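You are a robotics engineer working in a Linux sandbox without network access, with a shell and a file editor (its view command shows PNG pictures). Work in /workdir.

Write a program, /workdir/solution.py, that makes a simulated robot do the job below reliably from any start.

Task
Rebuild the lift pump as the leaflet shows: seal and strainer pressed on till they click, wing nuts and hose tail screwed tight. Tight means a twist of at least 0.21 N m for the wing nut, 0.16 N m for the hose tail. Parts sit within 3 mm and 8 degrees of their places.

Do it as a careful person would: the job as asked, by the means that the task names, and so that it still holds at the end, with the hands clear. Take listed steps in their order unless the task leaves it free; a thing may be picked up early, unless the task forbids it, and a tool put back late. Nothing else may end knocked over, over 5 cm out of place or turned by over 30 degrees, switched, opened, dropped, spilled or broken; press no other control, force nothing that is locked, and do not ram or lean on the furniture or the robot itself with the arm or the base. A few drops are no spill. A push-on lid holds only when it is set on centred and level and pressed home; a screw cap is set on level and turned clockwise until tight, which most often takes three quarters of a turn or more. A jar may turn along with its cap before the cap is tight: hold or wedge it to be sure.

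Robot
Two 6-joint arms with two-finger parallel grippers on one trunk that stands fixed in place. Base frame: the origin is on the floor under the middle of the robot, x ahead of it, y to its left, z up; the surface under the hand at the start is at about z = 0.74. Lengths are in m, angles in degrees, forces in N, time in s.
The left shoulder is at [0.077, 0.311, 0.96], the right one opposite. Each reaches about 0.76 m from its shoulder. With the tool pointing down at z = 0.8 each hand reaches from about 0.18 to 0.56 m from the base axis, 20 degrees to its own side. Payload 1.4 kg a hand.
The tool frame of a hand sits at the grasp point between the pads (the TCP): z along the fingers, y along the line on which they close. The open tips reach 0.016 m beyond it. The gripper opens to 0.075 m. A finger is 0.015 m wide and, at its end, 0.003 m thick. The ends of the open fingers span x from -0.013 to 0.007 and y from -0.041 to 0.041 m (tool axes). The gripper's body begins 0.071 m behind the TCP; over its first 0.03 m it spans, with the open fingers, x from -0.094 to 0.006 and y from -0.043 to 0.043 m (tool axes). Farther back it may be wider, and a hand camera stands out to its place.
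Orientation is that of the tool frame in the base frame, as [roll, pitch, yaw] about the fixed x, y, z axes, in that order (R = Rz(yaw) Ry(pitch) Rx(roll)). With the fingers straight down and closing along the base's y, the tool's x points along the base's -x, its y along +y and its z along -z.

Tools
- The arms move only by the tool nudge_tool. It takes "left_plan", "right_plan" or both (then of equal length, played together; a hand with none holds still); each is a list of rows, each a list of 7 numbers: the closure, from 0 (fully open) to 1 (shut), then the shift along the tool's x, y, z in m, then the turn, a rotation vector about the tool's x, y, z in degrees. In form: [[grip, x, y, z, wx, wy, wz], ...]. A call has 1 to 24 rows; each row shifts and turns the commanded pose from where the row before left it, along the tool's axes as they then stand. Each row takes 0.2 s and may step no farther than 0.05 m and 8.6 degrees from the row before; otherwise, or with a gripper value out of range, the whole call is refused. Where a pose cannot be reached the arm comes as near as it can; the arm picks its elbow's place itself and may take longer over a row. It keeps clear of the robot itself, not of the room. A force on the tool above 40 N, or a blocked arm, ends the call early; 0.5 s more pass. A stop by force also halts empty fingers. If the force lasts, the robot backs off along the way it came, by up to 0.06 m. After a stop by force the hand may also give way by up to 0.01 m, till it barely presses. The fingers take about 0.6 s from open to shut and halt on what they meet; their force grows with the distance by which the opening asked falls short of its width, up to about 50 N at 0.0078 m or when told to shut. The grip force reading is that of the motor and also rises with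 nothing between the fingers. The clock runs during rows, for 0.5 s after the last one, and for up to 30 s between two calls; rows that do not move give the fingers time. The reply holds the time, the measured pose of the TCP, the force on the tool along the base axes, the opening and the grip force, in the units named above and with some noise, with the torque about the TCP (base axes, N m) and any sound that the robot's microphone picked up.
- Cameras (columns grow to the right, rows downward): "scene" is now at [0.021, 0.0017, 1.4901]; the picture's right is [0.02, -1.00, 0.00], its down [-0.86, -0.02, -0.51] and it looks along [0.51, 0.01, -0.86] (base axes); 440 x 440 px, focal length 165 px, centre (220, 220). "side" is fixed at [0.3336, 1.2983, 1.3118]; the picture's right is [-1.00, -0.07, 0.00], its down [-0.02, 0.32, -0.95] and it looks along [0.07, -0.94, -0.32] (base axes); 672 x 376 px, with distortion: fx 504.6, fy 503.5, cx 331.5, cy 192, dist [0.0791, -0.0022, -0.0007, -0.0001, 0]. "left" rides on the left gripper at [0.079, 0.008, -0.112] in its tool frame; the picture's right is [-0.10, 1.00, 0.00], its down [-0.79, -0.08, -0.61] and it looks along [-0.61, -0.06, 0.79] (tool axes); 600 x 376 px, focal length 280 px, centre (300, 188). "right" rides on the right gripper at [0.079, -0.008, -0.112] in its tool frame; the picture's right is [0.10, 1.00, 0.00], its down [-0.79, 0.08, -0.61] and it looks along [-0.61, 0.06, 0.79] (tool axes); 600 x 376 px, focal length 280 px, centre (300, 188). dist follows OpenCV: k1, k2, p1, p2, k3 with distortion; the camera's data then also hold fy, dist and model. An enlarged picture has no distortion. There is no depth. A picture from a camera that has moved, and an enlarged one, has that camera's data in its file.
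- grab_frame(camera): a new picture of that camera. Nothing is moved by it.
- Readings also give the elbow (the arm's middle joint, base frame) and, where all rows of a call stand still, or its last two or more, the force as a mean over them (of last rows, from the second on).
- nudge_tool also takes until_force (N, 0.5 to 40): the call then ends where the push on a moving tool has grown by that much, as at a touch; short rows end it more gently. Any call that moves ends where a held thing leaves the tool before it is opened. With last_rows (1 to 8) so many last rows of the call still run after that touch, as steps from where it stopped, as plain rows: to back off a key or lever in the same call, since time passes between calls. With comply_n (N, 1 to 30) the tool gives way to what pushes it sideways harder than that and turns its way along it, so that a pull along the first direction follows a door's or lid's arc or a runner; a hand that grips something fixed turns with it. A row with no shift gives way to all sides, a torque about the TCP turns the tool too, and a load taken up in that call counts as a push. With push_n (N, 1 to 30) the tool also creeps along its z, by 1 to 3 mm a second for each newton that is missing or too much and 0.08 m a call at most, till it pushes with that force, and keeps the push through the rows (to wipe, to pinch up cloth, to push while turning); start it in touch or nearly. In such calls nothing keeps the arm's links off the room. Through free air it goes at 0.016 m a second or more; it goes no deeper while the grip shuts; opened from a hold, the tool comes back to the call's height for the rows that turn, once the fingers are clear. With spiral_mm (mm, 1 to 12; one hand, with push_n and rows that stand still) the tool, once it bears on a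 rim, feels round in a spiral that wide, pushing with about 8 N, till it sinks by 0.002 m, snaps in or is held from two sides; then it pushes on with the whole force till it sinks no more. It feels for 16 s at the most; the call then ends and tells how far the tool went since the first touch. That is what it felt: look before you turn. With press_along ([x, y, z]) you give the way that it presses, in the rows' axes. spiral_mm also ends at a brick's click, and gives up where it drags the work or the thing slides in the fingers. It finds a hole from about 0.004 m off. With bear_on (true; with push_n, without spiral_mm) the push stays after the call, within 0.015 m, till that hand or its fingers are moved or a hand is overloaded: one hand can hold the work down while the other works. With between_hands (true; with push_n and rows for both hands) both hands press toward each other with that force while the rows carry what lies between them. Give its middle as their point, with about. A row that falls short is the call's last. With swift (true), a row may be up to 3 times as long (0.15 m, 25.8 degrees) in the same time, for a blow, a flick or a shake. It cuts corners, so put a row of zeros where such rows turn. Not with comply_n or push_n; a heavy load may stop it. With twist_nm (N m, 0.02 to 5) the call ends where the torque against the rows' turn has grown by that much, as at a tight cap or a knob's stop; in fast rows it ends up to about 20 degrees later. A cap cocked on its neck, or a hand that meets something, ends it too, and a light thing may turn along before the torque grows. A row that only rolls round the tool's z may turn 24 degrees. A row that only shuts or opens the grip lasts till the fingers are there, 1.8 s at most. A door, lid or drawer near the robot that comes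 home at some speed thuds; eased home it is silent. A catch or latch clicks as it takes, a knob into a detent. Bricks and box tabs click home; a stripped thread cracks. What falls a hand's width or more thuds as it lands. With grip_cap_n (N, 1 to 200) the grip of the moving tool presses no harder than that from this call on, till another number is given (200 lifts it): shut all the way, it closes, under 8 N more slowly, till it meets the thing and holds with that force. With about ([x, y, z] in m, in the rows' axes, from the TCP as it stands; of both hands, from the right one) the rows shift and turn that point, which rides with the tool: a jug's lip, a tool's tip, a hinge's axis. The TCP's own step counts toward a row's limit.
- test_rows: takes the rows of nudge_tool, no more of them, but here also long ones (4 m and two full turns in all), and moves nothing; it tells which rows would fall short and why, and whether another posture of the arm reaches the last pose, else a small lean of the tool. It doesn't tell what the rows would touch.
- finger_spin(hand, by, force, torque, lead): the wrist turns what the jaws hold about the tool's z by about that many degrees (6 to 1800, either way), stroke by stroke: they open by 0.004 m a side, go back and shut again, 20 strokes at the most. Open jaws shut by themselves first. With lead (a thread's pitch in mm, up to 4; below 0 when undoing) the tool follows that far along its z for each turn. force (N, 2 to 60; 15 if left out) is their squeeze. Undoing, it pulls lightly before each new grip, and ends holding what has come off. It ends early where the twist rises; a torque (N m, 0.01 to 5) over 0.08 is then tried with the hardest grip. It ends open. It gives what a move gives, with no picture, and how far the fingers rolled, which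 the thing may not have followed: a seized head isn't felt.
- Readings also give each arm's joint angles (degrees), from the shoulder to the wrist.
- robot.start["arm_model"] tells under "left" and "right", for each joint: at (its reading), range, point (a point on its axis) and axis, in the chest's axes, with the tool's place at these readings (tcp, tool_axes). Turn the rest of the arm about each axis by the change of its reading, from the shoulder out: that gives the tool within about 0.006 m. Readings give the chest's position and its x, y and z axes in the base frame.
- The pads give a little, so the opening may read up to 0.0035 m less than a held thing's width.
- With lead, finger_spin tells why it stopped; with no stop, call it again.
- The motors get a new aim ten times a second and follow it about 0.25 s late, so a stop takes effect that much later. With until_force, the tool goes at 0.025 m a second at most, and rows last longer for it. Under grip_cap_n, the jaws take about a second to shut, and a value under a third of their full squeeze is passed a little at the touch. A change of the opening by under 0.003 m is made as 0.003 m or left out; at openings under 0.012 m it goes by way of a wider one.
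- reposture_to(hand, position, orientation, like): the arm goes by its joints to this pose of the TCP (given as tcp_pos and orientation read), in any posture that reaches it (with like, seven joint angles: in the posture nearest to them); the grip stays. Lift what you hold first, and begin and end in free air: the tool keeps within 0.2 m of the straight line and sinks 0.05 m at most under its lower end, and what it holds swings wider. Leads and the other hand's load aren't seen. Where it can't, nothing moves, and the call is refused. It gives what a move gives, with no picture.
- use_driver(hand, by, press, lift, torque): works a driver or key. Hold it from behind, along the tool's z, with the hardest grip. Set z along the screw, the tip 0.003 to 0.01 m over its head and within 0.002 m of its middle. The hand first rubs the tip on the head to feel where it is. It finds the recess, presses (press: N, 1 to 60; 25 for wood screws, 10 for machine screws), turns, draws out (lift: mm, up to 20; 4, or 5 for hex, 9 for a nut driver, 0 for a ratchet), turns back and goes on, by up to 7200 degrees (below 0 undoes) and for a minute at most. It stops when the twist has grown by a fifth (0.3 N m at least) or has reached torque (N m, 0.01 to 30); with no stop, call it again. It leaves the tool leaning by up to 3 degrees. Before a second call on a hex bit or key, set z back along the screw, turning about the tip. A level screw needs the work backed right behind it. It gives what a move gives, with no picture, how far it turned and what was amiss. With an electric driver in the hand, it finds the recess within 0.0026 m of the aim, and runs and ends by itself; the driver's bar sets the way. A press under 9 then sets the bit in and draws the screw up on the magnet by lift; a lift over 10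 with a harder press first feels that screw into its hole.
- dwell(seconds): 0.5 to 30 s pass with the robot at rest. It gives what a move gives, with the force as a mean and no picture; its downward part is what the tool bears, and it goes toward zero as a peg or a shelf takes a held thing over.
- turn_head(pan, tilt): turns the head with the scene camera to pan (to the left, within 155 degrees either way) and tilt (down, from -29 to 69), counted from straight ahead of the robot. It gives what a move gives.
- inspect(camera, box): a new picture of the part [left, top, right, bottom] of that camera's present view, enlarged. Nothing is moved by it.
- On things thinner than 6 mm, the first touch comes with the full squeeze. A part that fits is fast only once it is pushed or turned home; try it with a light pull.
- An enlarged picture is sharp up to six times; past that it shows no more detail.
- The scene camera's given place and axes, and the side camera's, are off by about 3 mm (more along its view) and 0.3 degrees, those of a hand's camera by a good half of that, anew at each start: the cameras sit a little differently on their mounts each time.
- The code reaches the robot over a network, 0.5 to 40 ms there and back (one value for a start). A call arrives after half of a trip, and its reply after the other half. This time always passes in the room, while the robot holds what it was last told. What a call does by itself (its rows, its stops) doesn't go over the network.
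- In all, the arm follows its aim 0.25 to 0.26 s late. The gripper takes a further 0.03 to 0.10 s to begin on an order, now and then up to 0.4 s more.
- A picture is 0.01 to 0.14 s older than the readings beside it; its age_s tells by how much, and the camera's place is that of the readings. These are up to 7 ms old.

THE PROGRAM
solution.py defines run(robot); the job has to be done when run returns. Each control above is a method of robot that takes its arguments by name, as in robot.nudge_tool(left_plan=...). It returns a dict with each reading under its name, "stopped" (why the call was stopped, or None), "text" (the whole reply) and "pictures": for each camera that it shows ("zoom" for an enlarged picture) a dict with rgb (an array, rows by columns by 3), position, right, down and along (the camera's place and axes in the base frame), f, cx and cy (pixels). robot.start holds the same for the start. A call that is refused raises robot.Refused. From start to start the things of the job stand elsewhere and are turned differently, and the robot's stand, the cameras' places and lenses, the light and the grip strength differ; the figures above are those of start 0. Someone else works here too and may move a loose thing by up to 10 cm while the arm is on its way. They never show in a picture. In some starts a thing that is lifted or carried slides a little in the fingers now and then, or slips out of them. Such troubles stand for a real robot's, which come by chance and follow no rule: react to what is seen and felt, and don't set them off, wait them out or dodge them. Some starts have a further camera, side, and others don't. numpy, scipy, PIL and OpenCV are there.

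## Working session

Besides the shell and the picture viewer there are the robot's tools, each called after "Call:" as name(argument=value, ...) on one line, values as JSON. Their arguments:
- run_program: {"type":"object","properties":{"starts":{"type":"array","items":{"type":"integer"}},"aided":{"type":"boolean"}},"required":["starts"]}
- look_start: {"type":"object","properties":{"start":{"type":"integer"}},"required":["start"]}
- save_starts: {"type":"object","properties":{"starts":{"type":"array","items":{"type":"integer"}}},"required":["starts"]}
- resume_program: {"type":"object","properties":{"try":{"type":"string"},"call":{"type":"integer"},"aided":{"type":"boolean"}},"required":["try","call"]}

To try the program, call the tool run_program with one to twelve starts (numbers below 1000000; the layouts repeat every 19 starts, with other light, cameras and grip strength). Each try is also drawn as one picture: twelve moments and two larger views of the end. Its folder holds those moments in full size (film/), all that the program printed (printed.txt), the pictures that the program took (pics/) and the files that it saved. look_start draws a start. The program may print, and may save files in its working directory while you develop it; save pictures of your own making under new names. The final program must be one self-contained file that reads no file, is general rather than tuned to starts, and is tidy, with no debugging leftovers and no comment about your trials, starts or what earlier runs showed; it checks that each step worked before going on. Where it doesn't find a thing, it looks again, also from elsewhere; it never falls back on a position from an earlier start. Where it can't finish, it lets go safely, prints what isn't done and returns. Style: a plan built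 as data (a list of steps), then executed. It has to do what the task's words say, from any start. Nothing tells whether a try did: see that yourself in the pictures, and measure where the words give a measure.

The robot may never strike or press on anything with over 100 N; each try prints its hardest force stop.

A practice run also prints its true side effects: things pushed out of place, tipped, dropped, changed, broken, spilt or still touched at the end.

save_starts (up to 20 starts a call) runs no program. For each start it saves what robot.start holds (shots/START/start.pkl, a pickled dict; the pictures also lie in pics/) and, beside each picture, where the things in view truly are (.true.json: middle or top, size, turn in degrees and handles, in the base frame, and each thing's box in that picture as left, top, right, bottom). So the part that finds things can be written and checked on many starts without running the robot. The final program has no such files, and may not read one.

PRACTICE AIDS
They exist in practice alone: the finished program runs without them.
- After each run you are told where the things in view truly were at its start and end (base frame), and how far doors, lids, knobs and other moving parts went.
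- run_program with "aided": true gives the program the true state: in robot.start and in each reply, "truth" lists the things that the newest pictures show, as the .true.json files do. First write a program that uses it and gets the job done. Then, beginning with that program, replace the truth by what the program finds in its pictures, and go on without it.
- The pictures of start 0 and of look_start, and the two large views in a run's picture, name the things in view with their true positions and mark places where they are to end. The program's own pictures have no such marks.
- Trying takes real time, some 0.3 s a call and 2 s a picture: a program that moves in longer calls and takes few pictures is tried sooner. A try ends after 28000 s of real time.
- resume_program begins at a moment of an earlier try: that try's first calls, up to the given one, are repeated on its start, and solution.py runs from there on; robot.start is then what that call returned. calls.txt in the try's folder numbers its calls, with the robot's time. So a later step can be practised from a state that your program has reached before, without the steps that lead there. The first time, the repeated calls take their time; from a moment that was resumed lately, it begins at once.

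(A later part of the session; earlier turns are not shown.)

```bash
cd /workdir/dev; cat geo.py vis.py
```

```text
import copy
import functools

import cv2
import numpy as np
from scipy.spatial import ConvexHull
from scipy.spatial.transform import Rotation

EX, EY, EZ = np.eye(3)


# ---------------------------------------------------------------- poses (mm, degrees)

def rot(vec):
    """Rotation matrix of a rotation vector in degrees."""
    return cv2.Rodrigues(np.radians(np.asarray(vec, float)))[0]


def rotvec(R):
    return np.degrees(Rotation.from_matrix(R).as_rotvec())


def pose(p=(0, 0, 0), R=None):
    T = np.eye(4)
    T[:3, 3] = p
    if R is not None:
        T[:3, :3] = R
    return T


def spin(angle):
    return pose(R=rot(EZ * angle))


def inv(T):
    return pose(-T[:3, :3].T @ T[:3, 3], T[:3, :3].T)


def apply(T, P):
    return np.asarray(P, float) @ T[:3, :3].T + T[:3, 3]


def shifted(T, d):
    return pose(T[:3, 3] + d, T[:3, :3])


def moved(T, d):
    """T shifted by d[:3] and turned by d[3:] about its own origin, both along the outer axes."""
    return pose(T[:3, 3] + d[:3], rot(d[3:]) @ T[:3, :3])


def gap(A, B):
    """The d for which moved(A, d) is B."""
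    return np.r_[B[:3, 3] - A[:3, 3], rotvec(B[:3, :3] @ A[:3, :3].T)]


def norm(v):
    return np.linalg.norm(v, axis=-1)


def unit(v):
    return v / np.maximum(norm(v), 1e-12)[..., None]


def wrap(angle, period=360.0):
    return (angle + period / 2) % period - period / 2


def polar(r, angle, z=0.0):
    return np.array([r * np.cos(np.radians(angle)), r * np.sin(np.radians(angle)), z])


def bearing(v):
    return np.degrees(np.arctan2(v[1], v[0]))


def angle_between(a, b):
    return np.degrees(np.arccos(np.clip(unit(a) @ unit(b), -1, 1)))


def upright(T):
    """T with the smallest turn that sets its z axis vertical."""
    z = T[:3, 2]
    return pose(T[:3, 3], rot(unit(np.cross(z, EZ) + 1e-9 * EX) * angle_between(z, EZ)) @ T[:3, :3])


# ---------------------------------------------------------------- solids

class Lathe:
    """Solid of revolution about a vertical axis; the profile (r, z) runs anticlockwise."""

    def __init__(self, profile, at=(0, 0), rings=None):
        self.a = np.array(profile, float)
        self.b = np.roll(self.a, -1, 0)
        self.at = np.array([at[0], at[1], 0.0])
        self.rings = range(len(self.a)) if rings is None else rings

    def edges(self, eye, step):
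        """Points and tangents along the rims and along the outline seen from eye."""
        e = eye - self.at
        P, D = [], []
        for r, z in self.a[list(self.rings)]:
            if r > 0:
                t = np.linspace(0, 2 * np.pi, max(12, int(2 * np.pi * r / step)), endpoint=False)
                P.append(np.c_[r * np.cos(t), r * np.sin(t), z + 0 * t])
                D.append(np.c_[-np.sin(t), np.cos(t), 0 * t])
        for (r0, z0), (r1, z1) in zip(self.a, self.b):
            if z1 - z0 > 0.9 and max(r0, r1) > 0:
                c = (r0 + (r1 - r0) / (z1 - z0) * (e[2] - z0)) / max(np.hypot(e[0], e[1]), 1e-6)
                n = max(1, int((z1 - z0) / step))
                s = (np.arange(n)[:, None] + 0.5) / n
                for side in (-1, 1) if abs(c) < 1 else ():
                    t = bearing(e) + side * np.degrees(np.arccos(c))
                    p, q = polar(r0, t, z0), polar(r1, t, z1)
                    P.append(p + s * (q - p))
                    D.append(np.tile(unit(q - p), (n, 1)))
        if not P:
            return np.zeros((0, 3)), np.zeros((0, 3))
        return np.vstack(P) + self.at, np.vstack(D)

    def blocks(self, P, U, near):
        """Whether the rays from P along U meet the surface beyond the distance near."""
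        P = P - self.at
        hit = np.zeros(len(P), bool)
        uu, pu, pp = (U[:, :2] ** 2).sum(1), (P[:, :2] * U[:, :2]).sum(1), (P[:, :2] ** 2).sum(1)
        with np.errstate(all='ignore'):
            for (r0, z0), (r1, z1) in zip(self.a, self.b):
                if abs(z1 - z0) < 1e-6:
                    t = (z0 - P[:, 2]) / U[:, 2]
                    r = np.sqrt(pp + 2 * t * pu + t * t * uu)
                    hit |= (t > near) & (r >= min(r0, r1)) & (r <= max(r0, r1))
                elif max(r0, r1) > 0:
                    k = (r1 - r0) / (z1 - z0)
                    m, n = r0 + k * (P[:, 2] - z0), k * U[:, 2]
                    A, B = uu - n * n, pu - m * n
                    root = np.sqrt(B * B - A * (pp - m * m))
                    for t in ((-B - root) / A, (-B + root) / A):
                        z = P[:, 2] + t * U[:, 2]
                        hit |= (t > near) & (z >= min(z0, z1)) & (z <= max(z0, z1))
        return hit

    def distance(self, P):
        """Signed distance, below zero inside."""
        Q = np.c_[norm(P[:, :2] - self.at[:2]) + 1e-9, P[:, 2]][:, None] - self.a
        d = self.b - self.a
        s = np.clip((Q * d).sum(2) / (d * d).sum(1), 0, 1)
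        on_axis = (self.a[:, 0] == 0) & (self.b[:, 0] == 0)
        dist = norm(Q - s[..., None] * d)[:, ~on_axis].min(1)
        crosses = (Q[..., 1] >= 0) != (Q[..., 1] >= d[:, 1])
        right = (Q[..., 0] * d[:, 1] - Q[..., 1] * d[:, 0]) * d[:, 1] < 0
        return np.where((crosses & right).sum(1) % 2, -dist, dist)


class Wire:
    """A line through some corners, which hides nothing."""

    def __init__(self, corners):
        self.corners = np.array(corners, float)
        self.lines = [(i, i + 1) for i in range(len(corners) - 1)]

    def edges(self, eye, step):
        P, D = [np.zeros((0, 3))], [np.zeros((0, 3))]
        for i, j in self.lines:
            p, q = self.corners[i], self.corners[j]
            n = int(norm(q - p) / step + 0.4)
            P.append(p + (np.arange(n)[:, None] + 0.5) / max(n, 1) * (q - p))
            D.append(np.tile(unit(q - p), (n, 1)))
        return np.vstack(P), np.vstack(D)

    def blocks(self, P, U, near):
        return np.zeros(len(P), bool)

    def distance(self, P):
        return np.full(len(P), np.inf)


class Convex(Wire):
    """Convex hull of some corners."""

    def __init__(self, corners, drawn=True):
        super().__init__(corners)
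        hull = ConvexHull(self.corners)
        self.planes = np.unique(hull.equations.round(6), axis=0)
        self.lines = sorted({tuple(sorted(set(hull.simplices[i]) & set(hull.simplices[j])))
                             for i, near in enumerate(hull.neighbors) for j in near
                             if drawn and hull.equations[i, :3] @ hull.equations[j, :3] < 0.97})

    def blocks(self, P, U, near):
        height, rate = P @ self.planes[:, :3].T + self.planes[:, 3], U @ self.planes[:, :3].T
        t = -height / np.where(np.abs(rate) < 1e-9, 1e-9, rate)
        enter = np.where(rate <= -1e-9, t, near).max(1)
        return np.where(rate > -1e-9, t, np.inf).min(1) > np.maximum(enter, near)

    def distance(self, P):
        return (P @ self.planes[:, :3].T + self.planes[:, 3]).max(1)


def box(xs, ys, zs, turn=0.0, drawn=True):
    return Convex(apply(spin(turn), [(x, y, z) for x in xs for y in ys for z in zs]), drawn)


def tube(inner, outer, z0, z1, at=(0, 0)):
    return Lathe([(inner, z0), (outer, z0), (outer, z1), (inner, z1)], at)


class Shape:
    """A union of solids."""

    def __init__(self, *solids):
        self.solids = solids

    def distance(self, P):
        return np.min([s.distance(P) for s in self.solids], 0)

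    def hides(self, P, eye):
        U = unit(eye - P)
        return np.any([s.blocks(P, U, 0.25) for s in self.solids], 0)

    def visible_edges(self, eye, step, wanted=None):
        found = [s.edges(eye, step) for s in self.solids]
        P, D = np.vstack([p for p, _ in found]), np.vstack([d for _, d in found])
        owner = np.repeat(np.arange(len(found)), [len(p) for p, _ in found])
        keep = np.ones(len(P), bool) if wanted is None else wanted(P)
        keep[keep] = ~self.hides(P[keep], eye)
        for i, s in enumerate(self.solids):
            others = keep & (owner != i)
            keep[others] = s.distance(P[others]) > 0.05
        return P[keep], D[keep]


# ---------------------------------------------------------------- pictures and model fitting

class Picture:
    """An image with its pinhole model; at is the camera's pose in the frame that is worked in."""

    def __init__(self, shot, at):
        self.f, self.c, self.at = shot['f'], np.array([shot['cx'], shot['cy']]) - 0.5, at
        self.size = np.array(shot['rgb'].shape[1::-1])
        self.smooth = cv2.GaussianBlur(shot['rgb'].astype(np.float32), (0, 0), 0.8)

    def placed(self, at):
        twin = copy.copy(self)
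        twin.at = at
        return twin

    def local(self, X):
        return (X - self.at[:3, 3]) @ self.at[:3, :3]

    def project(self, X):
        X = self.local(X)
        return self.f * X[..., :2] / np.maximum(X[..., 2:], 1.0) + self.c

    def ray(self, uv):
        return np.r_[(uv - self.c) / self.f, 1] @ self.at[:3, :3].T

    def contains(self, X, margin=3):
        uv = self.project(X)
        return (self.local(X)[..., 2] > 30) & np.all((uv > margin) & (uv < self.size - 1 - margin), -1)

    def sample(self, uv):
        uv = uv.astype(np.float32)
        return cv2.remap(self.smooth, uv[..., 0], uv[..., 1], cv2.INTER_LINEAR, borderMode=cv2.BORDER_REPLICATE)

    def outline(self, shape, T, others=(), spacing=7):
        """The shape's visible edge points (own frame) and their normals in the image."""
        eye = (inv(T) @ self.at)[:3, 3]
        P, D = shape.visible_edges(eye, max(0.4, spacing * norm(eye) / self.f), lambda P: self.contains(apply(T, P)))
        for other, To in others:
            free = ~other.hides(apply(inv(To) @ T, P), (inv(To) @ self.at)[:3, 3])
            P, D = P[free], D[free]
        t = unit(self.project(apply(T, P + 0.01 * D)) - self.project(apply(T, P)))
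        return P, t[:, ::-1] * [-1, 1]

    def edges_near(self, uv, n, reach):
        """Offsets along the normals n, and strengths, of the three best edges within reach."""
        s = np.arange(-reach - 2, reach + 3)
        line = uv[:, None] + s[:, None] * n[:, None]
        side = 1.5 * (n[:, ::-1] * [-1, 1])[:, None]
        colour = (self.sample(line) + self.sample(line + side) + self.sample(line - side)) / 3
        slope = norm(colour[:, 2:] - colour[:, :-2]) / 2
        a, b, c = slope[:, :-2], slope[:, 1:-1], slope[:, 2:]
        peak = np.where((b > a) & (b >= c), b, 0)
        offset = s[2:-2] + 0.5 * (a - c) / np.minimum(a - 2 * b + c, -1e-6)
        best = np.argsort(-peak * np.exp(-0.5 * (s[2:-2] / reach) ** 2), 1)[:, :3]
        level = np.take_along_axis(norm(colour[:, 2:-2]), best, 1)
        return np.take_along_axis(offset, best, 1), np.take_along_axis(peak, best, 1) / (1.5 + 0.012 * level)

    def responses(self, shrink):
        """Edge response of the shrunken image across eight directions."""
        small = cv2.resize(self.smooth, None, fx=1 / shrink, fy=1 / shrink, interpolation=cv2.INTER_AREA)
        small = np.log(cv2.GaussianBlur(small, (0, 0), 0.7) + 25)
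        gy, gx = np.gradient(small, axis=(0, 1))
        xx, xy, yy = (gx * gx).sum(2), (gx * gy).sum(2), (gy * gy).sum(2)
        maps = []
        for a in np.arange(8) * np.pi / 8:
            across = xx * np.cos(a) ** 2 + 2 * xy * np.cos(a) * np.sin(a) + yy * np.sin(a) ** 2
            m = np.maximum(across / (xx + yy + 1e-9) - 0.4, 0) ** 2 / 0.36 * np.tanh(np.sqrt(xx + yy) / 0.07)
            maps.append(cv2.GaussianBlur(m, (0, 0), 0.8))
        maps = np.array(maps)
        return maps - maps.mean(0)


def search(picture, shape, guesses, reach, others=(), shrink=3):
    """Slide each guessed pose over the picture by up to reach pixels; (score, pose, guess), best first."""
    r = int(reach / shrink) + 1
    maps = np.pad(picture.responses(shrink), ((0, 0), (r + 1, r + 1), (r + 1, r + 1)))
    windows = np.lib.stride_tricks.sliding_window_view(maps, (2 * r + 1, 2 * r + 1), (1, 2))
    found = []
    for T in guesses:
        P, n = picture.outline(shape, T, others, spacing=3 * shrink)
        if len(P) < 8:
            continue
        uv = np.round((picture.project(apply(T, P)) + 0.5) / shrink - 0.5).astype(int) + 1
        direction = np.round(np.arctan2(n[:, 1], n[:, 0]) / (np.pi / 8)).astype(int) % 8
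        score = windows[direction, uv[:, 1], uv[:, 0]].sum(0) / (len(P) + 10)
        v, u = np.unravel_index(score.argmax(), score.shape)
        centre = picture.project(apply(T, P.mean(0)))
        a, b = picture.ray(centre), picture.ray(centre + shrink * np.array([u - r, v - r]))
        swing = moved(picture.at, np.r_[0, 0, 0, unit(np.cross(a, b)) * angle_between(a, b)]) @ inv(picture.at)
        found.append((score[v, u], swing @ T, T))
    return sorted(found, key=lambda x: -x[0])


class Fit:
    """Result of fit(): the pose, what the pictures tell about it, and how well they agree."""

    def __init__(self, T, info, share, count):
        self.T, self.info, self.share, self.count = T, info, share, count


def fit(pictures, shape, T, mean, cov, others=(), reaches=(12, 8, 5, 3, 3)):
    """Pose of shape from its edges in the pictures, from T on, under a Gaussian prior."""
    prior = np.linalg.inv(cov)
    info, share, count = np.zeros((6, 6)), 0.0, 0
    for reach in reaches:
        seen = []
        for picture in pictures:
            P, n = picture.outline(shape, T, others)
            if len(P):
                uv = picture.project(apply(T, P))
                offset, strength = picture.edges_near(uv, n, reach)
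                seen.append((picture, P, n, (uv * n).sum(1)[:, None] + offset, strength))
        count = sum(len(s[1]) for s in seen)
        if count < 12:
            return Fit(mean, np.zeros((6, 6)), 0.0, count)
        for width in np.array([0.6, 0.45, 0.33, 0.25]) * reach:
            info, pull, agree = np.zeros((6, 6)), np.zeros(6), 0.0
            for picture, P, n, target, strength in seen:
                X = apply(T, P)
                miss = target - (picture.project(X) * n).sum(1)[:, None]
                weight = np.tanh(strength / 2) ** 2 / (1 + (miss / width) ** 2) ** 2
                best = weight.argmax(1)[:, None]
                miss, weight = np.take_along_axis(miss, best, 1)[:, 0], np.take_along_axis(weight, best, 1)[:, 0]
                C = picture.local(X)
                g = (picture.f / C[:, 2:] * np.c_[n, -(n * C[:, :2]).sum(1) / C[:, 2]]) @ picture.at[:3, :3].T
                J = np.c_[g, np.radians(np.cross(X - T[:3, 3], g))]
                trust = 1 / (1.0 + len(P) / 100)
                info += trust * (J.T * weight) @ J
                pull += trust * (J.T * weight) @ miss
                agree += weight.sum()
            T = moved(T, np.linalg.solve(info + prior, pull + prior @ gap(T, mean)))
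            share = agree / count
    return Fit(T, info, share, count)


def spread(shift, turn, R=np.eye(3)):
    """Covariance of a pose from standard deviations along and about the axes R."""
    cov = np.zeros((6, 6))
    cov[:3, :3] = R @ np.diag(np.square(np.ones(3) * shift)) @ R.T
    cov[3:, 3:] = R @ np.diag(np.square(np.ones(3) * turn)) @ R.T
    return cov
```

```bash
cd /workdir/dev; cat kin.py models.py
```

```text
# ---------------------------------------------------------------- arm kinematics

JOINTS = [0, 1, 3, 4, 5, 6]


def camera_pose(shot):
    axes = np.stack([shot['right'], shot['down'], shot['along']], 1)
    return pose(np.array(shot['position']) * 1000, Rotation.from_matrix(axes).as_matrix())


def read_pose(reply, hand):
    R = Rotation.from_euler('xyz', reply[hand + '_orientation'], degrees=True).as_matrix()
    return pose(np.array(reply[hand + '_tcp_pos']) * 1000, R)


def tool_pose(p, yaw, tilt):
    """Fingers down, leaning by tilt toward the bearing yaw, the camera behind them."""
    return pose(p, rot(EZ * yaw) @ rot(-EY * tilt) @ np.diag([-1.0, 1.0, -1.0]))


class Chain:
    """Kinematics of an arm: a turret, three joints in its plane (as complex numbers), wrist yaw and roll."""

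    def __init__(self, start, hand):
        model = start['arm_model'][hand]
        home = np.array(model['at'])[JOINTS]
        points, axes = np.array(model['point'])[JOINTS] * 1000, np.array(model['axis'])[JOINTS]
        self.low, self.high = np.array(model['range'])[JOINTS].T
        self.base = pose(np.array(start['chest position']) * 1000, np.array(start['chest axes']).T) @ pose(points[0])
        wrist = points[5] + axes[5] * ((points[4] - points[5]) @ axes[5])
        x, _, z = apply(spin(-home[0] * axes[0, 2]), np.array([*points[1:4], wrist]) - points[0]).T
        self.shoulder = x[0] + 1j * z[0]
        self.bones = np.diff(x + 1j * z) * np.exp(1j * np.radians(np.cumsum(home[1:4])))
        self.wrist = np.array(model['tool_axes']) @ (wrist - np.array(model['tcp']) * 1000)

    def knuckles(self, q):
        bones = self.bones * np.exp(-1j * np.radians(np.cumsum(q[1:4])))
        return self.shoulder + np.r_[0, np.cumsum(bones)]

    def forward(self, q):
        wrist = self.knuckles(q)[3]
        R = rot(EY * sum(q[1:4])) @ rot(EX * (q[4] - 90)) @ rot(EZ * q[5])
        return self.base @ spin(q[0]) @ pose((wrist.real, 0, wrist.imag), R) @ pose(-self.wrist)

    def inverse(self, T):
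        """Joint angles for one pose or an array of poses; NaN where out of reach."""
        T = inv(self.base) @ T @ pose(self.wrist)
        turret = np.arctan2(T[..., 1, 3], T[..., 0, 3])
        c, s = np.cos(turret)[..., None], np.sin(turret)[..., None]
        X, Y, Z = c * T[..., 0, :] + s * T[..., 1, :], c * T[..., 1, :] - s * T[..., 0, :], T[..., 2, :]
        pitch = np.arctan2(X[..., 2], Z[..., 2]) % (2 * np.pi)
        span = X[..., 3] + 1j * Z[..., 3] - self.shoulder - self.bones[2] * np.exp(-1j * pitch)
        a, b = self.bones[:2]
        with np.errstate(invalid='ignore'):
            upper = np.angle(span) + np.arccos((abs(span) ** 2 + abs(a) ** 2 - abs(b) ** 2) / (2 * abs(span) * abs(a)))
            fore = np.angle(span - abs(a) * np.exp(1j * upper))
            first, second = np.angle(a) - upper, np.angle(b) - fore
            return np.degrees(np.stack([turret, first, second - first, pitch - second,
                                        np.arccos(Y[..., 2]), np.arctan2(Y[..., 0], Y[..., 1])], -1))

    def leeway(self, q):
        """Degrees to the nearest joint limit, the stretched elbow included."""
        stretched = np.degrees(np.angle(self.bones[1] / self.bones[0]))
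        room = np.minimum(q - self.low, self.high - q).min(-1)
        return np.nan_to_num(np.minimum(room, (q[..., 2] - stretched - 15) / 2), nan=-99)

    def load(self, q):
        """Rough torques of gravity about the joints, in N m."""
        T = inv(self.base @ spin(q[0])) @ self.forward(q)
        r = self.knuckles(q).real
        hand = apply(T, (-35, 0, -100))
        masses, reach = np.array([1.5, 1.0, 0.85, 0.75]), np.r_[(r[:-1] + r[1:]) / 2, hand[0]]
        torque = 0.75 * np.cross(hand - (r[3], 0, hand[2]), -EZ)
        return 0.00981 * np.r_[0, [masses[i:] @ (reach[i:] - r[i]) for i in range(3)],
                               torque @ rot(EY * sum(q[1:4]))[:, 0], torque @ T[:3, 2]]


# ---------------------------------------------------------------- the kit and the hand

TABLE_TOP, BOARD_TOP = 740.0, 754.0
STUDS = (-90, 30, 150)
STUD_CIRCLE, STUD_TOP = 44.0, 85.7
OUTLET = (0.0, 62.0)

BOARD = Shape(
    box((-125, 125), (-290, 290), (TABLE_TOP - BOARD_TOP, 0)),
    *[tube(0, 2.3, -1, 5.4, (-75, y)) for y in (-110, -172, -234)],
    tube(7.2, 11.3, -1, 8.7, (-75, 245)), tube(0, 9.3, -1, 3.5, (50, 255)), tube(0, 19.8, -1, 3.5, (50, -150)))

PUMP = Shape(
    box((-46.2, 46.2), (-54.7, 54.7), (0, 6.8)),
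    *[box(xs, (-64.4, 64.4), (0, 6.3)) for xs in ((-54.4, -46.3), (46.3, 54.4))],
    *[box((-54.4, 54.4), ys, (0, 6.3)) for ys in ((-64.4, -56.4), (56.4, 64.4))],
    Lathe([(0, 6), (36, 6), (36, 48.2), (33.9, 50.3), (0, 50.3)]),
    Lathe([(0, 49), (28.9, 49), (28.9, 66), (22, 66), (22, 56.4), (0, 56.4)]),
    Lathe([(0, 55), (3.95, 55), (3.95, 79), (0, 79)], rings=()),
    tube(0, 13, 50.4, 73.8, OUTLET), tube(8.25, 9.9, 73, 84.1, OUTLET), box((-7.9, 7.9), (25, 52), (50.4, 64)),
    *[solid for a in STUDS for solid in (
        tube(0, 7.9, 50.4, 66, polar(STUD_CIRCLE, a)), box((25, STUD_CIRCLE), (-6.9, 6.9), (50.4, 66), a),
        Lathe([(0, 65), (2.9, 65), (2.9, STUD_TOP - 0.9), (2, STUD_TOP), (0, STUD_TOP)], polar(STUD_CIRCLE, a), (3,)))])

KIT = Shape(*PUMP.solids, *BOARD.solids)
POSTS = Shape(tube(0, 9, -1, 7, (-75, 115)), tube(0, 14, -1, 7, (-75, 180)),
              box((3, 67), (155, 161), (-1, 8)), box((3, 67), (189, 195), (-1, 8)))
STAND = box((-120, 164), (-455, 455), (800, 860))


def ears(width, height):
    return [solid for a in STUDS for solid in (tube(3.6, 8, 0, height, polar(STUD_CIRCLE, a)),
                                               box((26, 39), (-width / 2, width / 2), (0, height), a))]


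def vanes():
    solids = []
    for turn in range(0, 360, 60):
        line = [polar(r, a + turn) for r, a in ((7, 38), (13.5, 43.8), (19.7, 56.4))]
        for p, q in zip(line, line[1:]):
            side = np.cross(unit(q - p), EZ) * 0.76
            solids.append(Convex([end + s * side + z * EZ for end in (p, q) for s in (-1, 1) for z in (1, 9.3)]))
    return solids


PAD_SPOTS = [(-3.5, 10), (-2, 7), (-1, 5), (0, 3.5), (0, 2.5), (3, 5), (3, 3), (-3, 3.5)]


class Part:
    """A kind of loose part, upright on its origin.

    period: the turn about z after which it is the same (15 stands for round).
    pinches: the ways to hold it, as (a frame between the pads with y across them, width).
    rests: the tilts about x at which it can lie on a flat top.
    """

    def __init__(self, name, solids, period, pinches, rests=(0,), squeeze=50):
        self.name, self.shape, self.period, self.squeeze = name, Shape(*solids), period, squeeze
        self.points = np.vstack([solid.edges(1e4 * EX, 2.0)[0] for solid in solids])
        self.middle = np.array([0, 0, self.points[:, 2].max() / 2])
        self.radius = norm(self.points - self.middle).max()
        self.spins = np.array([spin(a) for a in range(0, 360, period)])
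        self.rests = {tilt: self.resting(rot(EX * tilt)) for tilt in rests}
        tilts = range(-30, 61, 10) if len(rests) == 1 else range(-170, 181, 10)
        self.grasps = [Grasp(at @ tool_pose((0, 0, 0), 0, tilt), width, *spot)
                       for at, width in pinches for tilt in tilts for spot in PAD_SPOTS]

    def resting(self, R):
        """Its pose when turned by R, with its lowest point at z = 0 and its middle over the origin."""
        x, y, _ = R @ self.middle
        return pose((-x, -y, -(self.points @ R[2]).min()), R)


class Grasp:
    """The tool's pose in a part's frame when the pinch lies on the pads at x, so deep behind their tips."""

    def __init__(self, pinch, width, x, depth):
        self.T, self.width, self.spot = pinch @ pose((-x, 0, depth - 16)), width, np.array([x, 0, 16 - depth])
        self.margin = min(depth, 6.5 - x, 0.7 * (x + 4 + depth))


def across(width, height, yaws=(0,), at=(0, 0)):
    return [(pose((at[0], at[1], height)) @ spin(yaw), width) for yaw in yaws]


def lengthwise(length):
    return [(pose((0, 0, length / 2), rot(EX * side)), length) for side in (-90, 90)]


WING = [(5.2, 2.7), (12.6, 6.4), (14.4, 12.6), (13.4, 18.9), (8.7, 19), (4.8, 8)]
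BARBS = [(7, 13), (7, 18.5), (8, 18.5), (7, 24.2), (8, 24.2), (7, 29.8), (8, 29.8), (7, 35.5)]

SEAL = Part('seal', [Lathe([(4.25, 0), (10, 0), (10, 2.65), (10, 4.74), (10, 7.5), (5, 7.5), (4.25, 6.75)])],
            15, across(20, 5.5), (0, 90))
IMPELLER = Part('impeller', [tube(4.22, 20, 0, 2.25), tube(4.22, 8, 1, 15), box((-4, 4), (-4.9, -2.87), (1, 14.999)), *vanes()],
                360, across(16, 13.5, range(0, 360, 15)))
GASKET = Part('gasket', [tube(22, 29, 0, 3.5), *ears(10, 3.5)],
              120, across(16, 3, (-110, -90, -70, 70, 90, 110), (0, -STUD_CIRCLE)))
COVER = Part('cover', [Lathe([(9.9, 0), (29, 0), (29, 6.5), (26.8, 6.5), (26.8, 9.6), (13.9, 9.6), (13.9, 23.5), (9.9, 23.5)]),
                       *ears(12, 6.5)],
             120, across(27.8, 18, range(0, 120, 15)))
NUT = Part('wing nut', [tube(3.3, 7, 0, 8.5), *[Convex([(s * x, y, z) for x, z in WING for y in (-2.2, 2.2)]) for s in (-1, 1)]],
           180, across(14, 6) + across(28.8, 12.6, [90]), (0, 90, 115))
STRAINER = Part('strainer', [Lathe([(0, 12.5), (14.4, 12.5), (14.4, 1), (15.2, 0), (17, 0), (17, 19.5), (14.5, 22), (0, 22)])],
                15, across(34, 11), (0, 90, 180))
POPPET = Part('poppet', [Lathe([(0, 0), (6, 0), (7, 1), (7, 14.7), (4, 17.8), (4, 37), (3, 38), (0, 38)])],
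              15, across(8, 31), (0, 90))
TAIL = Part('hose tail', [Lathe([(4.7, 10), (10.5, 10), (10.5, 0), (14.7, 0), (14.7, 8), (14.7, 13), *BARBS, (4.7, 35.5)],
                                rings=(0, 2, 3, 4, 5, 13, 14))],
            15, across(29.4, 8) + across(16, 27), (0, 107))

FINGER = [(16, -4, 2.7), (-13, -32, 7.4), (-48, -94, 22), (-62, -94, 26)]


def hand_shape(opening):
    """What the hand hides from its own camera."""
    solids = [box((-94, 8), (-70, 70), (-110, -60), drawn=False)]
    for side in (-1, 1):
        cuts = [[(x, side * (opening / 2 + y), z) for x in (back, 6.5) for y in (-0.3, thick + 0.5)] for z, back, thick in FINGER]
        solids += [Convex(a + b, drawn=False) for a, b in zip(cuts, cuts[1:])]
    return Shape(*solids)


def open_fingers():
    """The edges that the hand's camera sees of the wide open fingers."""
    outer = [(6.4, 39.7, 13.7), (6.4, 44.5, -12.8), (6.4, 59.3, -48)]
    inner = [(6.4, 37, 13.7), (-6.5, 37, 13.7), (-40.5, 38.4, -27)]
    return Shape(*[Wire(np.array(outer[::-1] + inner) * (1, side, 1)) for side in (-1, 1)])


@functools.lru_cache(None)
def hand_balls(opening):
    """Balls (x, y, z, radius) in the tool frame that stand for the hand when clearances are reckoned."""
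    zs, backs, thicks = np.array(FINGER[::-1]).T
    balls = [(86, y, -120, 12) for y in (-8, 8)] + [(x, 0, -116, 10) for x in (10, 35, 60)]
    balls += [(x, y, -82, 20) for x in (-80, -45, -10) for y in (-45, -15, 15, 45)]
    balls += [(-50, 0, -120, 36), (-44, 0, -185, 70)]
    for z in (16, 14.5, 12, 8, 4, 0, -5, -11, -18, -26, -35, -45, -58):
        back, thick, step = np.interp(z, zs, backs), np.interp(z, zs, thicks), 3 + (16 - z) / 7
        for x in np.linspace(back + (z == 16), 6.5 - 1.5 * (z == 16), int((6.5 - back) / step) + 2):
            balls += [(x, side * (opening / 2 + y), z, (step - 3) / 3) for side in (-1, 1) for y in (0, thick)]
    return np.array(balls)
```

```bash
cd /workdir/dev; cat arm.py plan.py
```

```text
# ---------------------------------------------------------------- one arm, calibrated by its own camera

FULL_OPENING = 75.0
FRICTION = np.array([0.15, 0.33, 0.25, 0.2, 0.22, 0.22])
STIFFNESS = np.array([70, 70, 70, 14, 10, 10.0])
# What parts the true pose from the reading: joint offsets, sag under weight, backlash, the stand,
# the camera's mount, and a rest that holds only near the present posture.
ERROR_MEAN = np.array([[0] * 6, [0, 0.04, 0, 0.3, 0.6, 0], [-0.15, -0.04, -0.01, -0.03, -0.06, -0.06],
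                       [0] * 6, [0] * 6, [0] * 6], float).ravel()
ERROR_SPREAD = np.array([[1.5] * 6, [0, 0.08, 0.12, 0.3, 0.6, 0.8], [0.04] * 6,
                         [4, 4, 4, 0.7, 1.0, 0.7], [1.6] * 3 + [0.2] * 3, [0.3] * 3 + [0.06] * 3]).ravel()


class Trouble(Exception):
    """A step that went otherwise than planned."""


class Arm:
    """Poses given to it and told by it are the true ones of the fingers, in the bench's frame."""

    def __init__(self, robot, hand):
        self.robot, self.hand = robot, hand
        self.chain = Chain(robot.start, hand)
        self.view = robot.start['pictures'][hand]
        self.lens = inv(read_pose(robot.start, hand)) @ camera_pose(self.view)
        self.error, self.cov = ERROR_MEAN.copy(), np.diag(ERROR_SPREAD ** 2)
        self.q = self.aim = self.chain.inverse(read_pose(robot.start, hand))
        self.way, self.trim = np.zeros(6), np.zeros(6)
        self.closure, self.cap, self.adrift = 0.0, 200.0, False
        self.note(robot.start)

    def tool(self, q=None, error=None):
        offset, sag, slack, stand, _, rest = (self.error if error is None else error).reshape(6, 6)
        q = (self.q if q is None else q) + offset
        T = self.chain.forward(q + sag * self.chain.load(q) + slack * self.way)
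        return moved(self.chain.base, stand) @ inv(self.chain.base) @ T @ moved(np.eye(4), rest)

    def mount(self, error=None):
        return moved(np.eye(4), (self.error if error is None else error)[24:30]) @ self.lens

    def camera(self, error=None):
        return self.tool(None, error) @ self.mount(error)

    def rough_joints(self, T):
        offset, _, _, stand, _, rest = self.error.reshape(6, 6)
        base = self.chain.base
        return self.chain.inverse(base @ inv(moved(base, stand)) @ T @ inv(moved(np.eye(4), rest))) - offset

    def joints(self, T, way=None):
        offset, sag, slack = self.error[:18].reshape(3, 6)
        q = self.rough_joints(T)
        if np.isnan(q).any():
            raise Trouble('a pose is out of reach')
        return q - sag * self.chain.load(q + offset) - slack * (self.way if way is None else way)

    def note(self, reply):
        """Take in the readings of a reply."""
        q = self.chain.inverse(read_pose(reply, self.hand))
        keep = np.exp(-norm(q - self.q) / 25)
        decay = np.r_[np.ones(30), np.full(6, keep)]
        self.error = self.error * decay
        self.cov = self.cov * np.outer(decay, decay) + np.diag((1 - decay ** 2) * ERROR_SPREAD ** 2)
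        self.q, self.reply = q, reply
        self.opening = reply[self.hand + '_opening'] * 1000
        return reply

    def rows(self, path, pace):
        """Rows that lead the motors' aim through path: joint angles, or a number for a new closure."""
        rows, limit = [], np.array([49.5, 8.55]) * pace
        for goal in path:
            if np.isscalar(goal):
                self.closure, goal = float(goal), self.aim
            for count in range(1, 200):
                poses = [self.chain.forward(q) for q in np.linspace(self.aim, goal, count + 1)]
                steps = np.array([gap(np.eye(4), inv(a) @ b) for a, b in zip(poses, poses[1:])]).round(5)
                if (norm(steps.reshape(-1, 2, 3)) < limit).all():
                    break
            rows += [[self.closure, *(step[:3] / 1000).tolist(), *step[3:].tolist()] for step in steps]
            self.way, self.aim = np.clip(self.way + (goal - self.aim) / FRICTION, -1, 1), goal
        return rows

    def run(self, path, pace=1.0, **options):
        """Aim the motors along path at a pace of up to 3."""
        rows = self.rows(path, pace)
        if pace > 1:
            options['swift'] = True
        for first in range(0, len(rows), 24):
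            reply = self.note(self.robot.nudge_tool(**{self.hand + '_plan': rows[first:first + 24]}, **options))
            if reply['stopped'] or 'short' in reply['text']:
                self.aim, self.adrift = self.q, True
                break
        return reply

    def regain(self):
        """In free air: make the motors' aim known again after a call that ended early."""
        if self.adrift:
            T = self.chain.forward(self.aim)
            self.note(self.robot.reposture_to(
                hand=self.hand, position=(T[:3, 3] / 1000).tolist(),
                orientation=Rotation.from_matrix(T[:3, :3]).as_euler('xyz', degrees=True).tolist()))
            self.adrift = False

    def follow(self, path, pace=1.0, **options):
        """Bring the motors through path, aiming ahead by what friction takes."""
        way, q, aims = self.way, self.q, []
        for goal in path:
            way, q = np.clip(way + (goal - q) / FRICTION, -1, 1), goal
            aims.append(goal + FRICTION * way)
        return self.run(aims, pace, **options)

    def line(self, A, B, step=25.0):
        d = gap(A, B)
        count = int(max(norm(d[:3]) / step, norm(d[3:]) / 8)) + 1
        return [self.joints(moved(A, d * i / count)) for i in range(1, count + 1)]

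    def glide(self, T, step=25.0, **options):
        return self.follow(self.line(self.tool(), T, step), **options)

    def settle(self, T, within, tries=6):
        """Come down on T, each joint from one side, again and again till the tool is within so many mm."""
        drop = self.joints(T) - self.joints(shifted(T, 8 * EZ))
        way = np.where(np.abs(drop) > 0.1, np.sign(drop), 1)
        run_up = way * np.maximum(np.abs(drop), 0.9)
        for _ in range(tries):
            goal = self.joints(T, way)
            aim = goal + (FRICTION + self.trim) * way
            self.run([aim - run_up * share - 2 * FRICTION * way * (share == 1) for share in (1, 1, 0.6, 0.3, 0)])
            self.trim = np.clip(self.trim + 0.5 * (goal - self.q) * way, -0.4, 0.6)
            miss = gap(self.tool(), T)
            if norm(miss[:3] * (1, 1, 0.5)) < within:
                break
        return miss

    def lead(self, force, torque=(0, 0, 0)):
        """How far the aim must lead the joints for the tool to exert a force and a torque."""
        here = self.chain.forward(self.q)
        J = np.array([gap(here, self.chain.forward(self.q + d)) / 0.01 for d in 0.01 * np.eye(6)])
        return np.degrees(J @ np.r_[np.degrees(force) / 1000, torque] / STIFFNESS)

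    def shift(self, d, steps=1, **options):
        """Move the motors' aim on by what takes the tool d further."""
        T = self.tool()
        start = self.aim - self.joints(T)
        return self.run([start + self.joints(shifted(T, d * i / steps)) for i in range(1, steps + 1)], **options)

    def grip(self, opening, force=None):
        """Open to so many mm, or (opening 0) shut with the force."""
        self.closure = float(np.clip(1 - opening / FULL_OPENING, 0, 1))
        cap = 200.0 if force is None or force >= 50 else float(force)
        options = {} if cap == self.cap else {'grip_cap_n': cap}
        self.cap = cap
        return self.run([self.aim], **options)

    def look(self, point=None, radius=0.0):
        """A picture by the hand's camera, enlarged to a ball round point if one is given."""
        here = Picture(self.view, self.camera())
        half = 0 if point is None else np.clip(radius * here.f / max(here.local(point)[2], 60), 31, 188)
        if point is None or half == 188:
            shot = self.robot.grab_frame(camera=self.hand)['pictures'][self.hand]
        else:
            half = half * here.size / here.size[1]
            middle = np.clip(here.project(point), half, here.size - half)
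            box = np.round(np.r_[middle - half, middle + half]).astype(int).tolist()
            shot = self.robot.inspect(camera=self.hand, box=box)['pictures']['zoom']
        self.q = self.chain.inverse(camera_pose(shot) @ inv(self.lens))
        return Picture(shot, self.camera())

    def learn(self, pictures, shape, T, place, others=(), least=0.35):
        """Correct the arm's errors by pictures of a shape known to be at T; place(error) is the camera's pose."""
        at = place(self.error)
        pictures = [picture.placed(at) for picture in pictures]

        def seeming(error):
            return gap(T, at @ inv(place(error)) @ T)

        H = np.array([seeming(self.error + d) / 0.01 for d in 0.01 * np.eye(len(self.error))]).T
        S = H @ self.cov @ H.T + spread(0.02, 0.005)
        widest = min(pictures, key=lambda picture: picture.f)
        doubt = np.sqrt(np.trace(S[:3, :3])) * widest.f / norm(T[:3, 3] - at[:3, 3])
        guess = T
        if doubt > 4:
            rolls = (0,) if doubt < 12 else (-4, -2, 0, 2, 4)
            found = search(widest, shape, [moved(T, np.r_[0, 0, 0, at[:3, 2] * a]) for a in rolls], min(3 * doubt, 70), others)
            if not found:
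                return False
            guess = fit([widest], shape, found[0][1], T, S, others, (8, 5, 3)).T
        result = fit(pictures, shape, guess, T, S, others, (8, 5, 3, 3))
        d, weight = gap(T, result.T), np.linalg.inv(S)
        if result.share < least or d @ weight @ d > 80:
            return False
        gain = self.cov @ H.T @ weight
        for _ in range(3):
            self.error = self.error + gain @ (d - seeming(self.error))
        self.cov = self.cov - gain @ (S - np.linalg.inv(result.info + weight)) @ gain.T
        return True


# ---------------------------------------------------------------- the bench, and ways to move things on it

HOVER = 45.0


class Thing:
    def __init__(self, part, T):
        self.part, self.T = part, T

    @property
    def middle(self):
        return apply(self.T, self.part.middle)


class Bench:
    """Where the kit, the parts and the clutter are."""

    def __init__(self, board):
        self.board, self.loose, self.built = board, [], []
        self.clutter = lambda P: np.full(len(P), 999.0)

    def seat(self, x, y, z):
        return self.board @ pose((x, y, z))

    def ground(self, P):
        """Height of the table, the board or what is fixed on it, under the points P."""
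        P = apply(inv(self.board), np.atleast_2d(P))
        height = np.full(len(P), TABLE_TOP)
        for solid in BOARD.solids + POSTS.solids:
            top = solid.edges(1e4 * EX, 50.0)[0][:, 2].max()
            P[:, 2] = top - 0.1
            height = np.where(solid.distance(P) < 0, np.maximum(height, BOARD_TOP + top), height)
        return height

    def clearance(self, balls, T, but=None):
        """The least gap between balls that ride on T and anything else."""
        P, r = apply(T, balls[:, :3]), balls[:, 3]
        gaps = np.min([P[:, 2] - TABLE_TOP, STAND.distance(P), self.clutter(P)], 0)
        low = P[:, 2] - r < BOARD_TOP + 35
        shapes = [(BOARD, self.board, low), (POSTS, self.board, low),
                  (PUMP, self.board, norm(P - apply(self.board, 40 * EZ)) - r < 115)]
        shapes += [(thing.part.shape, thing.T, norm(P - thing.middle) - r < thing.part.radius + 25)
                   for thing in self.loose + self.built if thing is not but]
        for shape, at, near in shapes:
            if near.any():
                gaps[near] = np.minimum(gaps[near], shape.distance(apply(inv(at), P[near])))
        return (gaps - r).min()

    def route(self, arm, goal, balls):
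        """Joint angles from where the arm is to goal, lifted at the shoulder as far as is needed."""
        ends = [(T[:3, 3], self.clearance(balls, T)) for T in (arm.tool(), arm.tool(goal))]
        best, best_path = -np.inf, None
        for lift in (0, 3, 6, 10, 15, 21, 28):
            corners = [arm.q, arm.q - lift * np.eye(6)[1], goal - lift * np.eye(6)[1], goal] if lift else [arm.q, goal]
            spare = np.inf
            for a, b in zip(corners, corners[1:]):
                for q in np.linspace(a, b, int(norm(b - a) / 5) + 2)[1:]:
                    T = arm.tool(q)
                    wanted = min(22, *[room + 0.25 * norm(T[:3, 3] - end) for end, room in ends])
                    spare = min(spare, self.clearance(balls, T) - wanted)
            if spare > -2:
                return corners[1:]
            if spare > best:
                best, best_path = spare, corners[1:]
        if best < -15:
            raise Trouble('no free way for the arm')
        return best_path


def effort(arm, T):
    """How awkward tool poses are for the arm, with the hover above each; infinite where out of reach."""
    q = arm.rough_joints(T)
    leeway = np.minimum(arm.chain.leeway(q), arm.chain.leeway(arm.rough_joints(pose(HOVER * EZ) @ T)))
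    tilt = np.degrees(np.arctan2(-T[..., 2, 0], -T[..., 2, 2]))
    cost = (((tilt - 15) / 22) ** 2 + (T[..., 2, 1] / 0.15) ** 2 + (np.maximum(0, 20 - leeway) / 8) ** 2
            + (q[..., 5] / 70) ** 2 + ((q[..., 4] - 90) / 40) ** 2)
    return np.where((leeway > 4) & (np.abs(T[..., 2, 1]) < 0.6) & (tilt > -45) & (tilt < 80), cost, np.inf)


class Move:
    """Take a thing with grasp at the tool pose start and set it down, or fit it, at the tool pose end."""

    def __init__(self, arm, grasp, start, end, last):
        self.arm, self.grasp, self.start, self.end, self.last = arm, grasp, start, end, last


def approach_opening(grasp):
    return min(grasp.width + 14, FULL_OPENING)


def choose(bench, arms, thing, goal, stops=(), near=None):
    """The first Move of the easiest chain that brings thing to goal, directly or by way of the poses in stops."""
    part, places = thing.part, [thing.T, goal, *stops]
    G = np.array([grasp.T for grasp in part.grasps])
    shallow = np.array([(8 - grasp.margin) ** 2 / 9 for grasp in part.grasps])
    holds = part.spins[:, None] @ G
    place, hold, tool, cost = [], [], [], []
    for i, at in enumerate(places):
        turned = (holds[..., :3, 1] @ at[2, :3], holds[..., :3, 2] @ at[2, :3])
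        s, g = np.nonzero((np.abs(turned[0]) < (0.6 if i == 0 else 0.05)) & (turned[1] < -0.17))
        T = at @ holds[s, g]
        for a, arm in enumerate(arms):
            c = effort(arm, T) + shallow[g] + 1
            if i == 0 and near is not None:
                c = c + np.degrees(np.arccos(np.clip(((T[:, :3, :3] * near[:3, :3]).sum((1, 2)) - 1) / 2, -1, 1))) / 20
            ok = np.isfinite(c)
            place.append(np.full(ok.sum(), i))
            hold.append(a * len(G) + g[ok])
            tool.append(T[ok])
            cost.append(c[ok])
    place, hold, tool, cost = (np.concatenate(x) for x in (place, hold, tool, cost))
    checked = np.zeros(len(cost), bool)

    def sound(k):
        grasp = part.grasps[hold[k] % len(G)]
        balls = hand_balls(grasp.width + 2)
        if (part.shape.distance(apply(grasp.T, balls[:, :3])) - balls[:, 3]).min() < 0.5:
            cost[hold % len(G) == hold[k] % len(G)] = np.inf
            return False
        balls = hand_balls(grasp.width + 5 if place[k] == 1 else approach_opening(grasp))
        room = min(bench.clearance(balls, tool[k], thing), bench.clearance(balls, shifted(tool[k], HOVER * EZ), thing),
                   bench.clearance(hand_balls(grasp.width - 2), tool[k], thing))
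        cost[k] += np.inf if room < 0.2 else 2 * max(0, 2 - room) ** 2
        checked[k] = True
        return room >= 2

    for _ in range(4000):
        to_go = np.r_[np.inf, 0, np.full(len(stops), np.inf)]
        for _ in range(3 if len(stops) else 1):
            in_hand = np.full(len(arms) * len(G), np.inf)
            np.minimum.at(in_hand, hold, cost + to_go[place])
            np.minimum.at(to_go, place[place > 1], (cost + in_hand[hold] + 4)[place > 1])
        chain, at = [], 0
        while at != 1 and len(chain) < 8:
            taking = np.where(place == at, cost + in_hand[hold], np.inf)
            if not np.isfinite(taking).any():
                return None
            take = taking.argmin()
            put = np.where(hold == hold[take], cost + to_go[place], np.inf).argmin()
            chain, at = chain + [take, put], place[put]
        if all(checked[k] or sound(k) for k in chain):
            take, put = chain[:2]
            return Move(arms[hold[take] // len(G)], part.grasps[hold[take] % len(G)], tool[take], tool[put], place[put] == 1)
    return None
```

```bash
cd /workdir/dev; cat find.py job.py
```

```text
# ---------------------------------------------------------------- finding things

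def lie_doubt(bench, part, T):
    """Covariance of a resting pose: wide if the part may lean on an edge."""
    middle = apply(T, part.middle)
    ring = bench.ground([middle + polar(0.9 * part.radius, a) for a in range(0, 360, 30)])
    on_post = POSTS.distance(apply(inv(bench.board), [middle]) * (1, 1, 0))[0] < 0
    if np.ptp(ring) > 1 and not on_post:
        return spread((10, 10, 5), (15, 15, 30))
    return spread((10, 10, 0.8), (1, 1, 30)) if abs(T[2, 2]) > 0.99 else spread((10, 10, 1.2), (4, 4, 30))


def ways_to_lie(bench, part, middle):
    """Poses that a part may have whose middle is over the given point."""
    ring = np.array([polar(0.9 * part.radius, a) for a in range(0, 360, 30)])
    heights = bench.ground(middle + ring)
    bases = [pose((*middle[:2], bench.ground(middle)[0]))]
    if np.ptp(heights) > 10:
        downhill = -unit((heights - heights.mean()) @ ring)
        bases += [pose((*middle[:2], heights.min() + 0.6 * np.ptp(heights)), rot(np.cross(EZ, downhill) * a)) for a in (15, 30)]
    return [base @ spin(yaw) @ rest for base in bases for tilt, rest in part.rests.items()
            for yaw in range(0, 360 if tilt % 180 else part.period, 15)]


def identify(bench, picture, part, guesses, reach, others=()):
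    """The best fit of a part that lies within reach (mm) of one of the guessed poses."""
    eye = picture.at[:3, 3]
    scale = picture.f / picture.local(apply(guesses[0], part.middle))[2]
    shrink = int(np.clip(round(part.radius * scale / 16), 1, 6))
    best = Fit(guesses[0], np.zeros((6, 6)), 0.0, 0)
    for _, T, guess in search(picture, part.shape, guesses, reach * scale, others, shrink)[:5]:
        a, b = apply(guess, part.middle), apply(T, part.middle)
        T = shifted(guess, eye + (b - eye) * (a[2] - eye[2]) / (b[2] - eye[2]) - a)
        reaches = [int(np.clip(r * scale, 3, 14)) for r in (2.5, 1.8, 1.2, 0.7, 0.5)]
        result = fit([picture], part.shape, T, T, lie_doubt(bench, part, T), others, reaches)
        if result.share > best.share:
            best = result
    return best


# ---------------------------------------------------------------- the job

class Job:
    def __init__(self, robot):
        self.robot = robot
        self.arms = [Arm(robot, hand) for hand in ('left', 'right')]
        self.bench = None

    def balls(self, arm, held=None):
        balls = hand_balls(round(arm.opening))
        return balls if held is None else np.vstack([balls, np.c_[apply(held.T, held.part.points[::5]), 0 * held.part.points[::5, 0]]])

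    def travel(self, arm, T, held=None):
        arm.regain()
        arm.follow(self.bench.route(arm, arm.joints(T), self.balls(arm, held)))

    def parked(self, arm):
        side = np.sign(arm.chain.base[1, 3])
        return tool_pose((290, side * 370, 985), side * 17, 15)

    def park(self, arm):
        if norm(gap(arm.tool(), self.parked(arm))) > 30:
            self.travel(arm, self.parked(arm))

    def occluders(self, arm, held=None, but=None):
        """What may hide things from the arm's camera."""
        tool = arm.tool()
        others = [(hand_shape(arm.opening), tool), (Shape(STAND), np.eye(4))]
        others += [(thing.part.shape, thing.T) for thing in self.bench.built if thing is not but]
        return others + ([(held.part.shape, tool @ held.T)] if held else [])

    def sight_pump(self, arm, held=None, wide=False):
        """Correct the arm's idea of its place by a look at the pump."""
        pictures = [arm.look(apply(self.bench.board, 45 * EZ), 75)] + ([arm.look()] if wide else [])
        return arm.learn(pictures, KIT, self.bench.board, arm.camera, self.occluders(arm, held))

    def viewpoint(self, arm, point, yaw, tilt, distance):
        """The tool pose from which the camera sees point just beyond the fingertips."""
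        camera = tool_pose((0, 0, 0), yaw, tilt) @ arm.lens
        return tool_pose(point - distance * camera[:3, :3] @ unit(np.array([0, -0.33, 1])) - camera[:3, 3], yaw, tilt)

    def calibrate(self, arm):
        target = apply(self.bench.board, 50 * EZ)
        ahead = bearing(target - arm.chain.base[:3, 3])
        side, good = np.sign(arm.chain.base[1, 3]), 0
        for turn, tilt, distance in [(0, 15, 270), (-50, 30, 240), (0, 45, 260), (55, 15, 230), (-85, -5, 240), (20, 30, 250), (-25, 20, 250)]:
            T = self.viewpoint(arm, target, ahead + side * turn, tilt, distance)
            if arm.chain.leeway(arm.rough_joints(T)) < 2 or self.bench.clearance(self.balls(arm), T) < 20:
                continue
            self.travel(arm, T)
            if not good:
                arm.learn([arm.look(apply(arm.tool(), (0, 0, 2)), 36)], open_fingers(), np.eye(4), arm.mount)
            good += self.sight_pump(arm, wide=True)
            if good == 4:
                return
        if good < 3:
            raise Trouble('the hand camera does not find the pump')

    def make_way(self, arm):
        for other in self.arms:
            if other is not arm:
                self.park(other)

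    def sight(self, arm, thing, reach, guesses=None):
        """Find a thing anew in the hand's camera, within reach of where it is thought to be."""
        picture = arm.look(thing.middle, thing.part.radius + reach)
        result = identify(self.bench, picture, thing.part, guesses or [thing.T], reach, self.occluders(arm, but=thing))
        if result.share > 0.35:
            thing.T = result.T
        return result.share > 0.35

    def sight_held(self, arm, held, slack=1.0):
        """Measure how the held part sits between the fingers; slack scales how far it may have slid."""
        picture = arm.look(apply(arm.tool(), held.middle), held.part.radius + 4 * slack).placed(arm.mount())
        others = [(hand_shape(arm.opening), np.eye(4))]
        spot, axis = held.grasp.spot, held.T[:3, 2]
        lever = np.eye(6)
        lever[:3, 3:] = np.radians(np.cross(np.eye(3), held.T[:3, 3] - spot)).T
        doubt = lever @ (spread((slack, 0.5, slack), (2, 3 * slack, 2)) + spread(0, (0, 0, 3 * slack), held.T[:3, :3])) @ lever.T
        swings = np.arange(-2, 3) * 3 * slack if held.part.period > 15 else [0]
        guesses = [pose(spot, rot(axis * a)) @ pose(-spot) @ held.T for a in swings]
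        start = search(picture, held.part.shape, guesses, 2 * slack * picture.f / 140, others)[0][1]
        result = fit([picture], held.part.shape, start, held.T, doubt, others)
        if result.share > 0.3:
            held.T = result.T
        return result.share > 0.3

    def take(self, thing, move):
        """Grip a thing from the hover above it and lift it; the thing as it sits in the hand."""
        arm, part = move.arm, thing.part
        arm.glide(shifted(move.start, 10 * EZ))
        arm.settle(move.start, 1.0, 3)
        self.sight(arm, thing, 4)
        arm.grip(0, part.squeeze)
        held = Thing(part, inv(move.grasp.T))
        held.grasp = move.grasp
        arm.glide(shifted(move.start, HOVER * EZ))
        self.sight_held(arm, held, 2.0)
        return held
```

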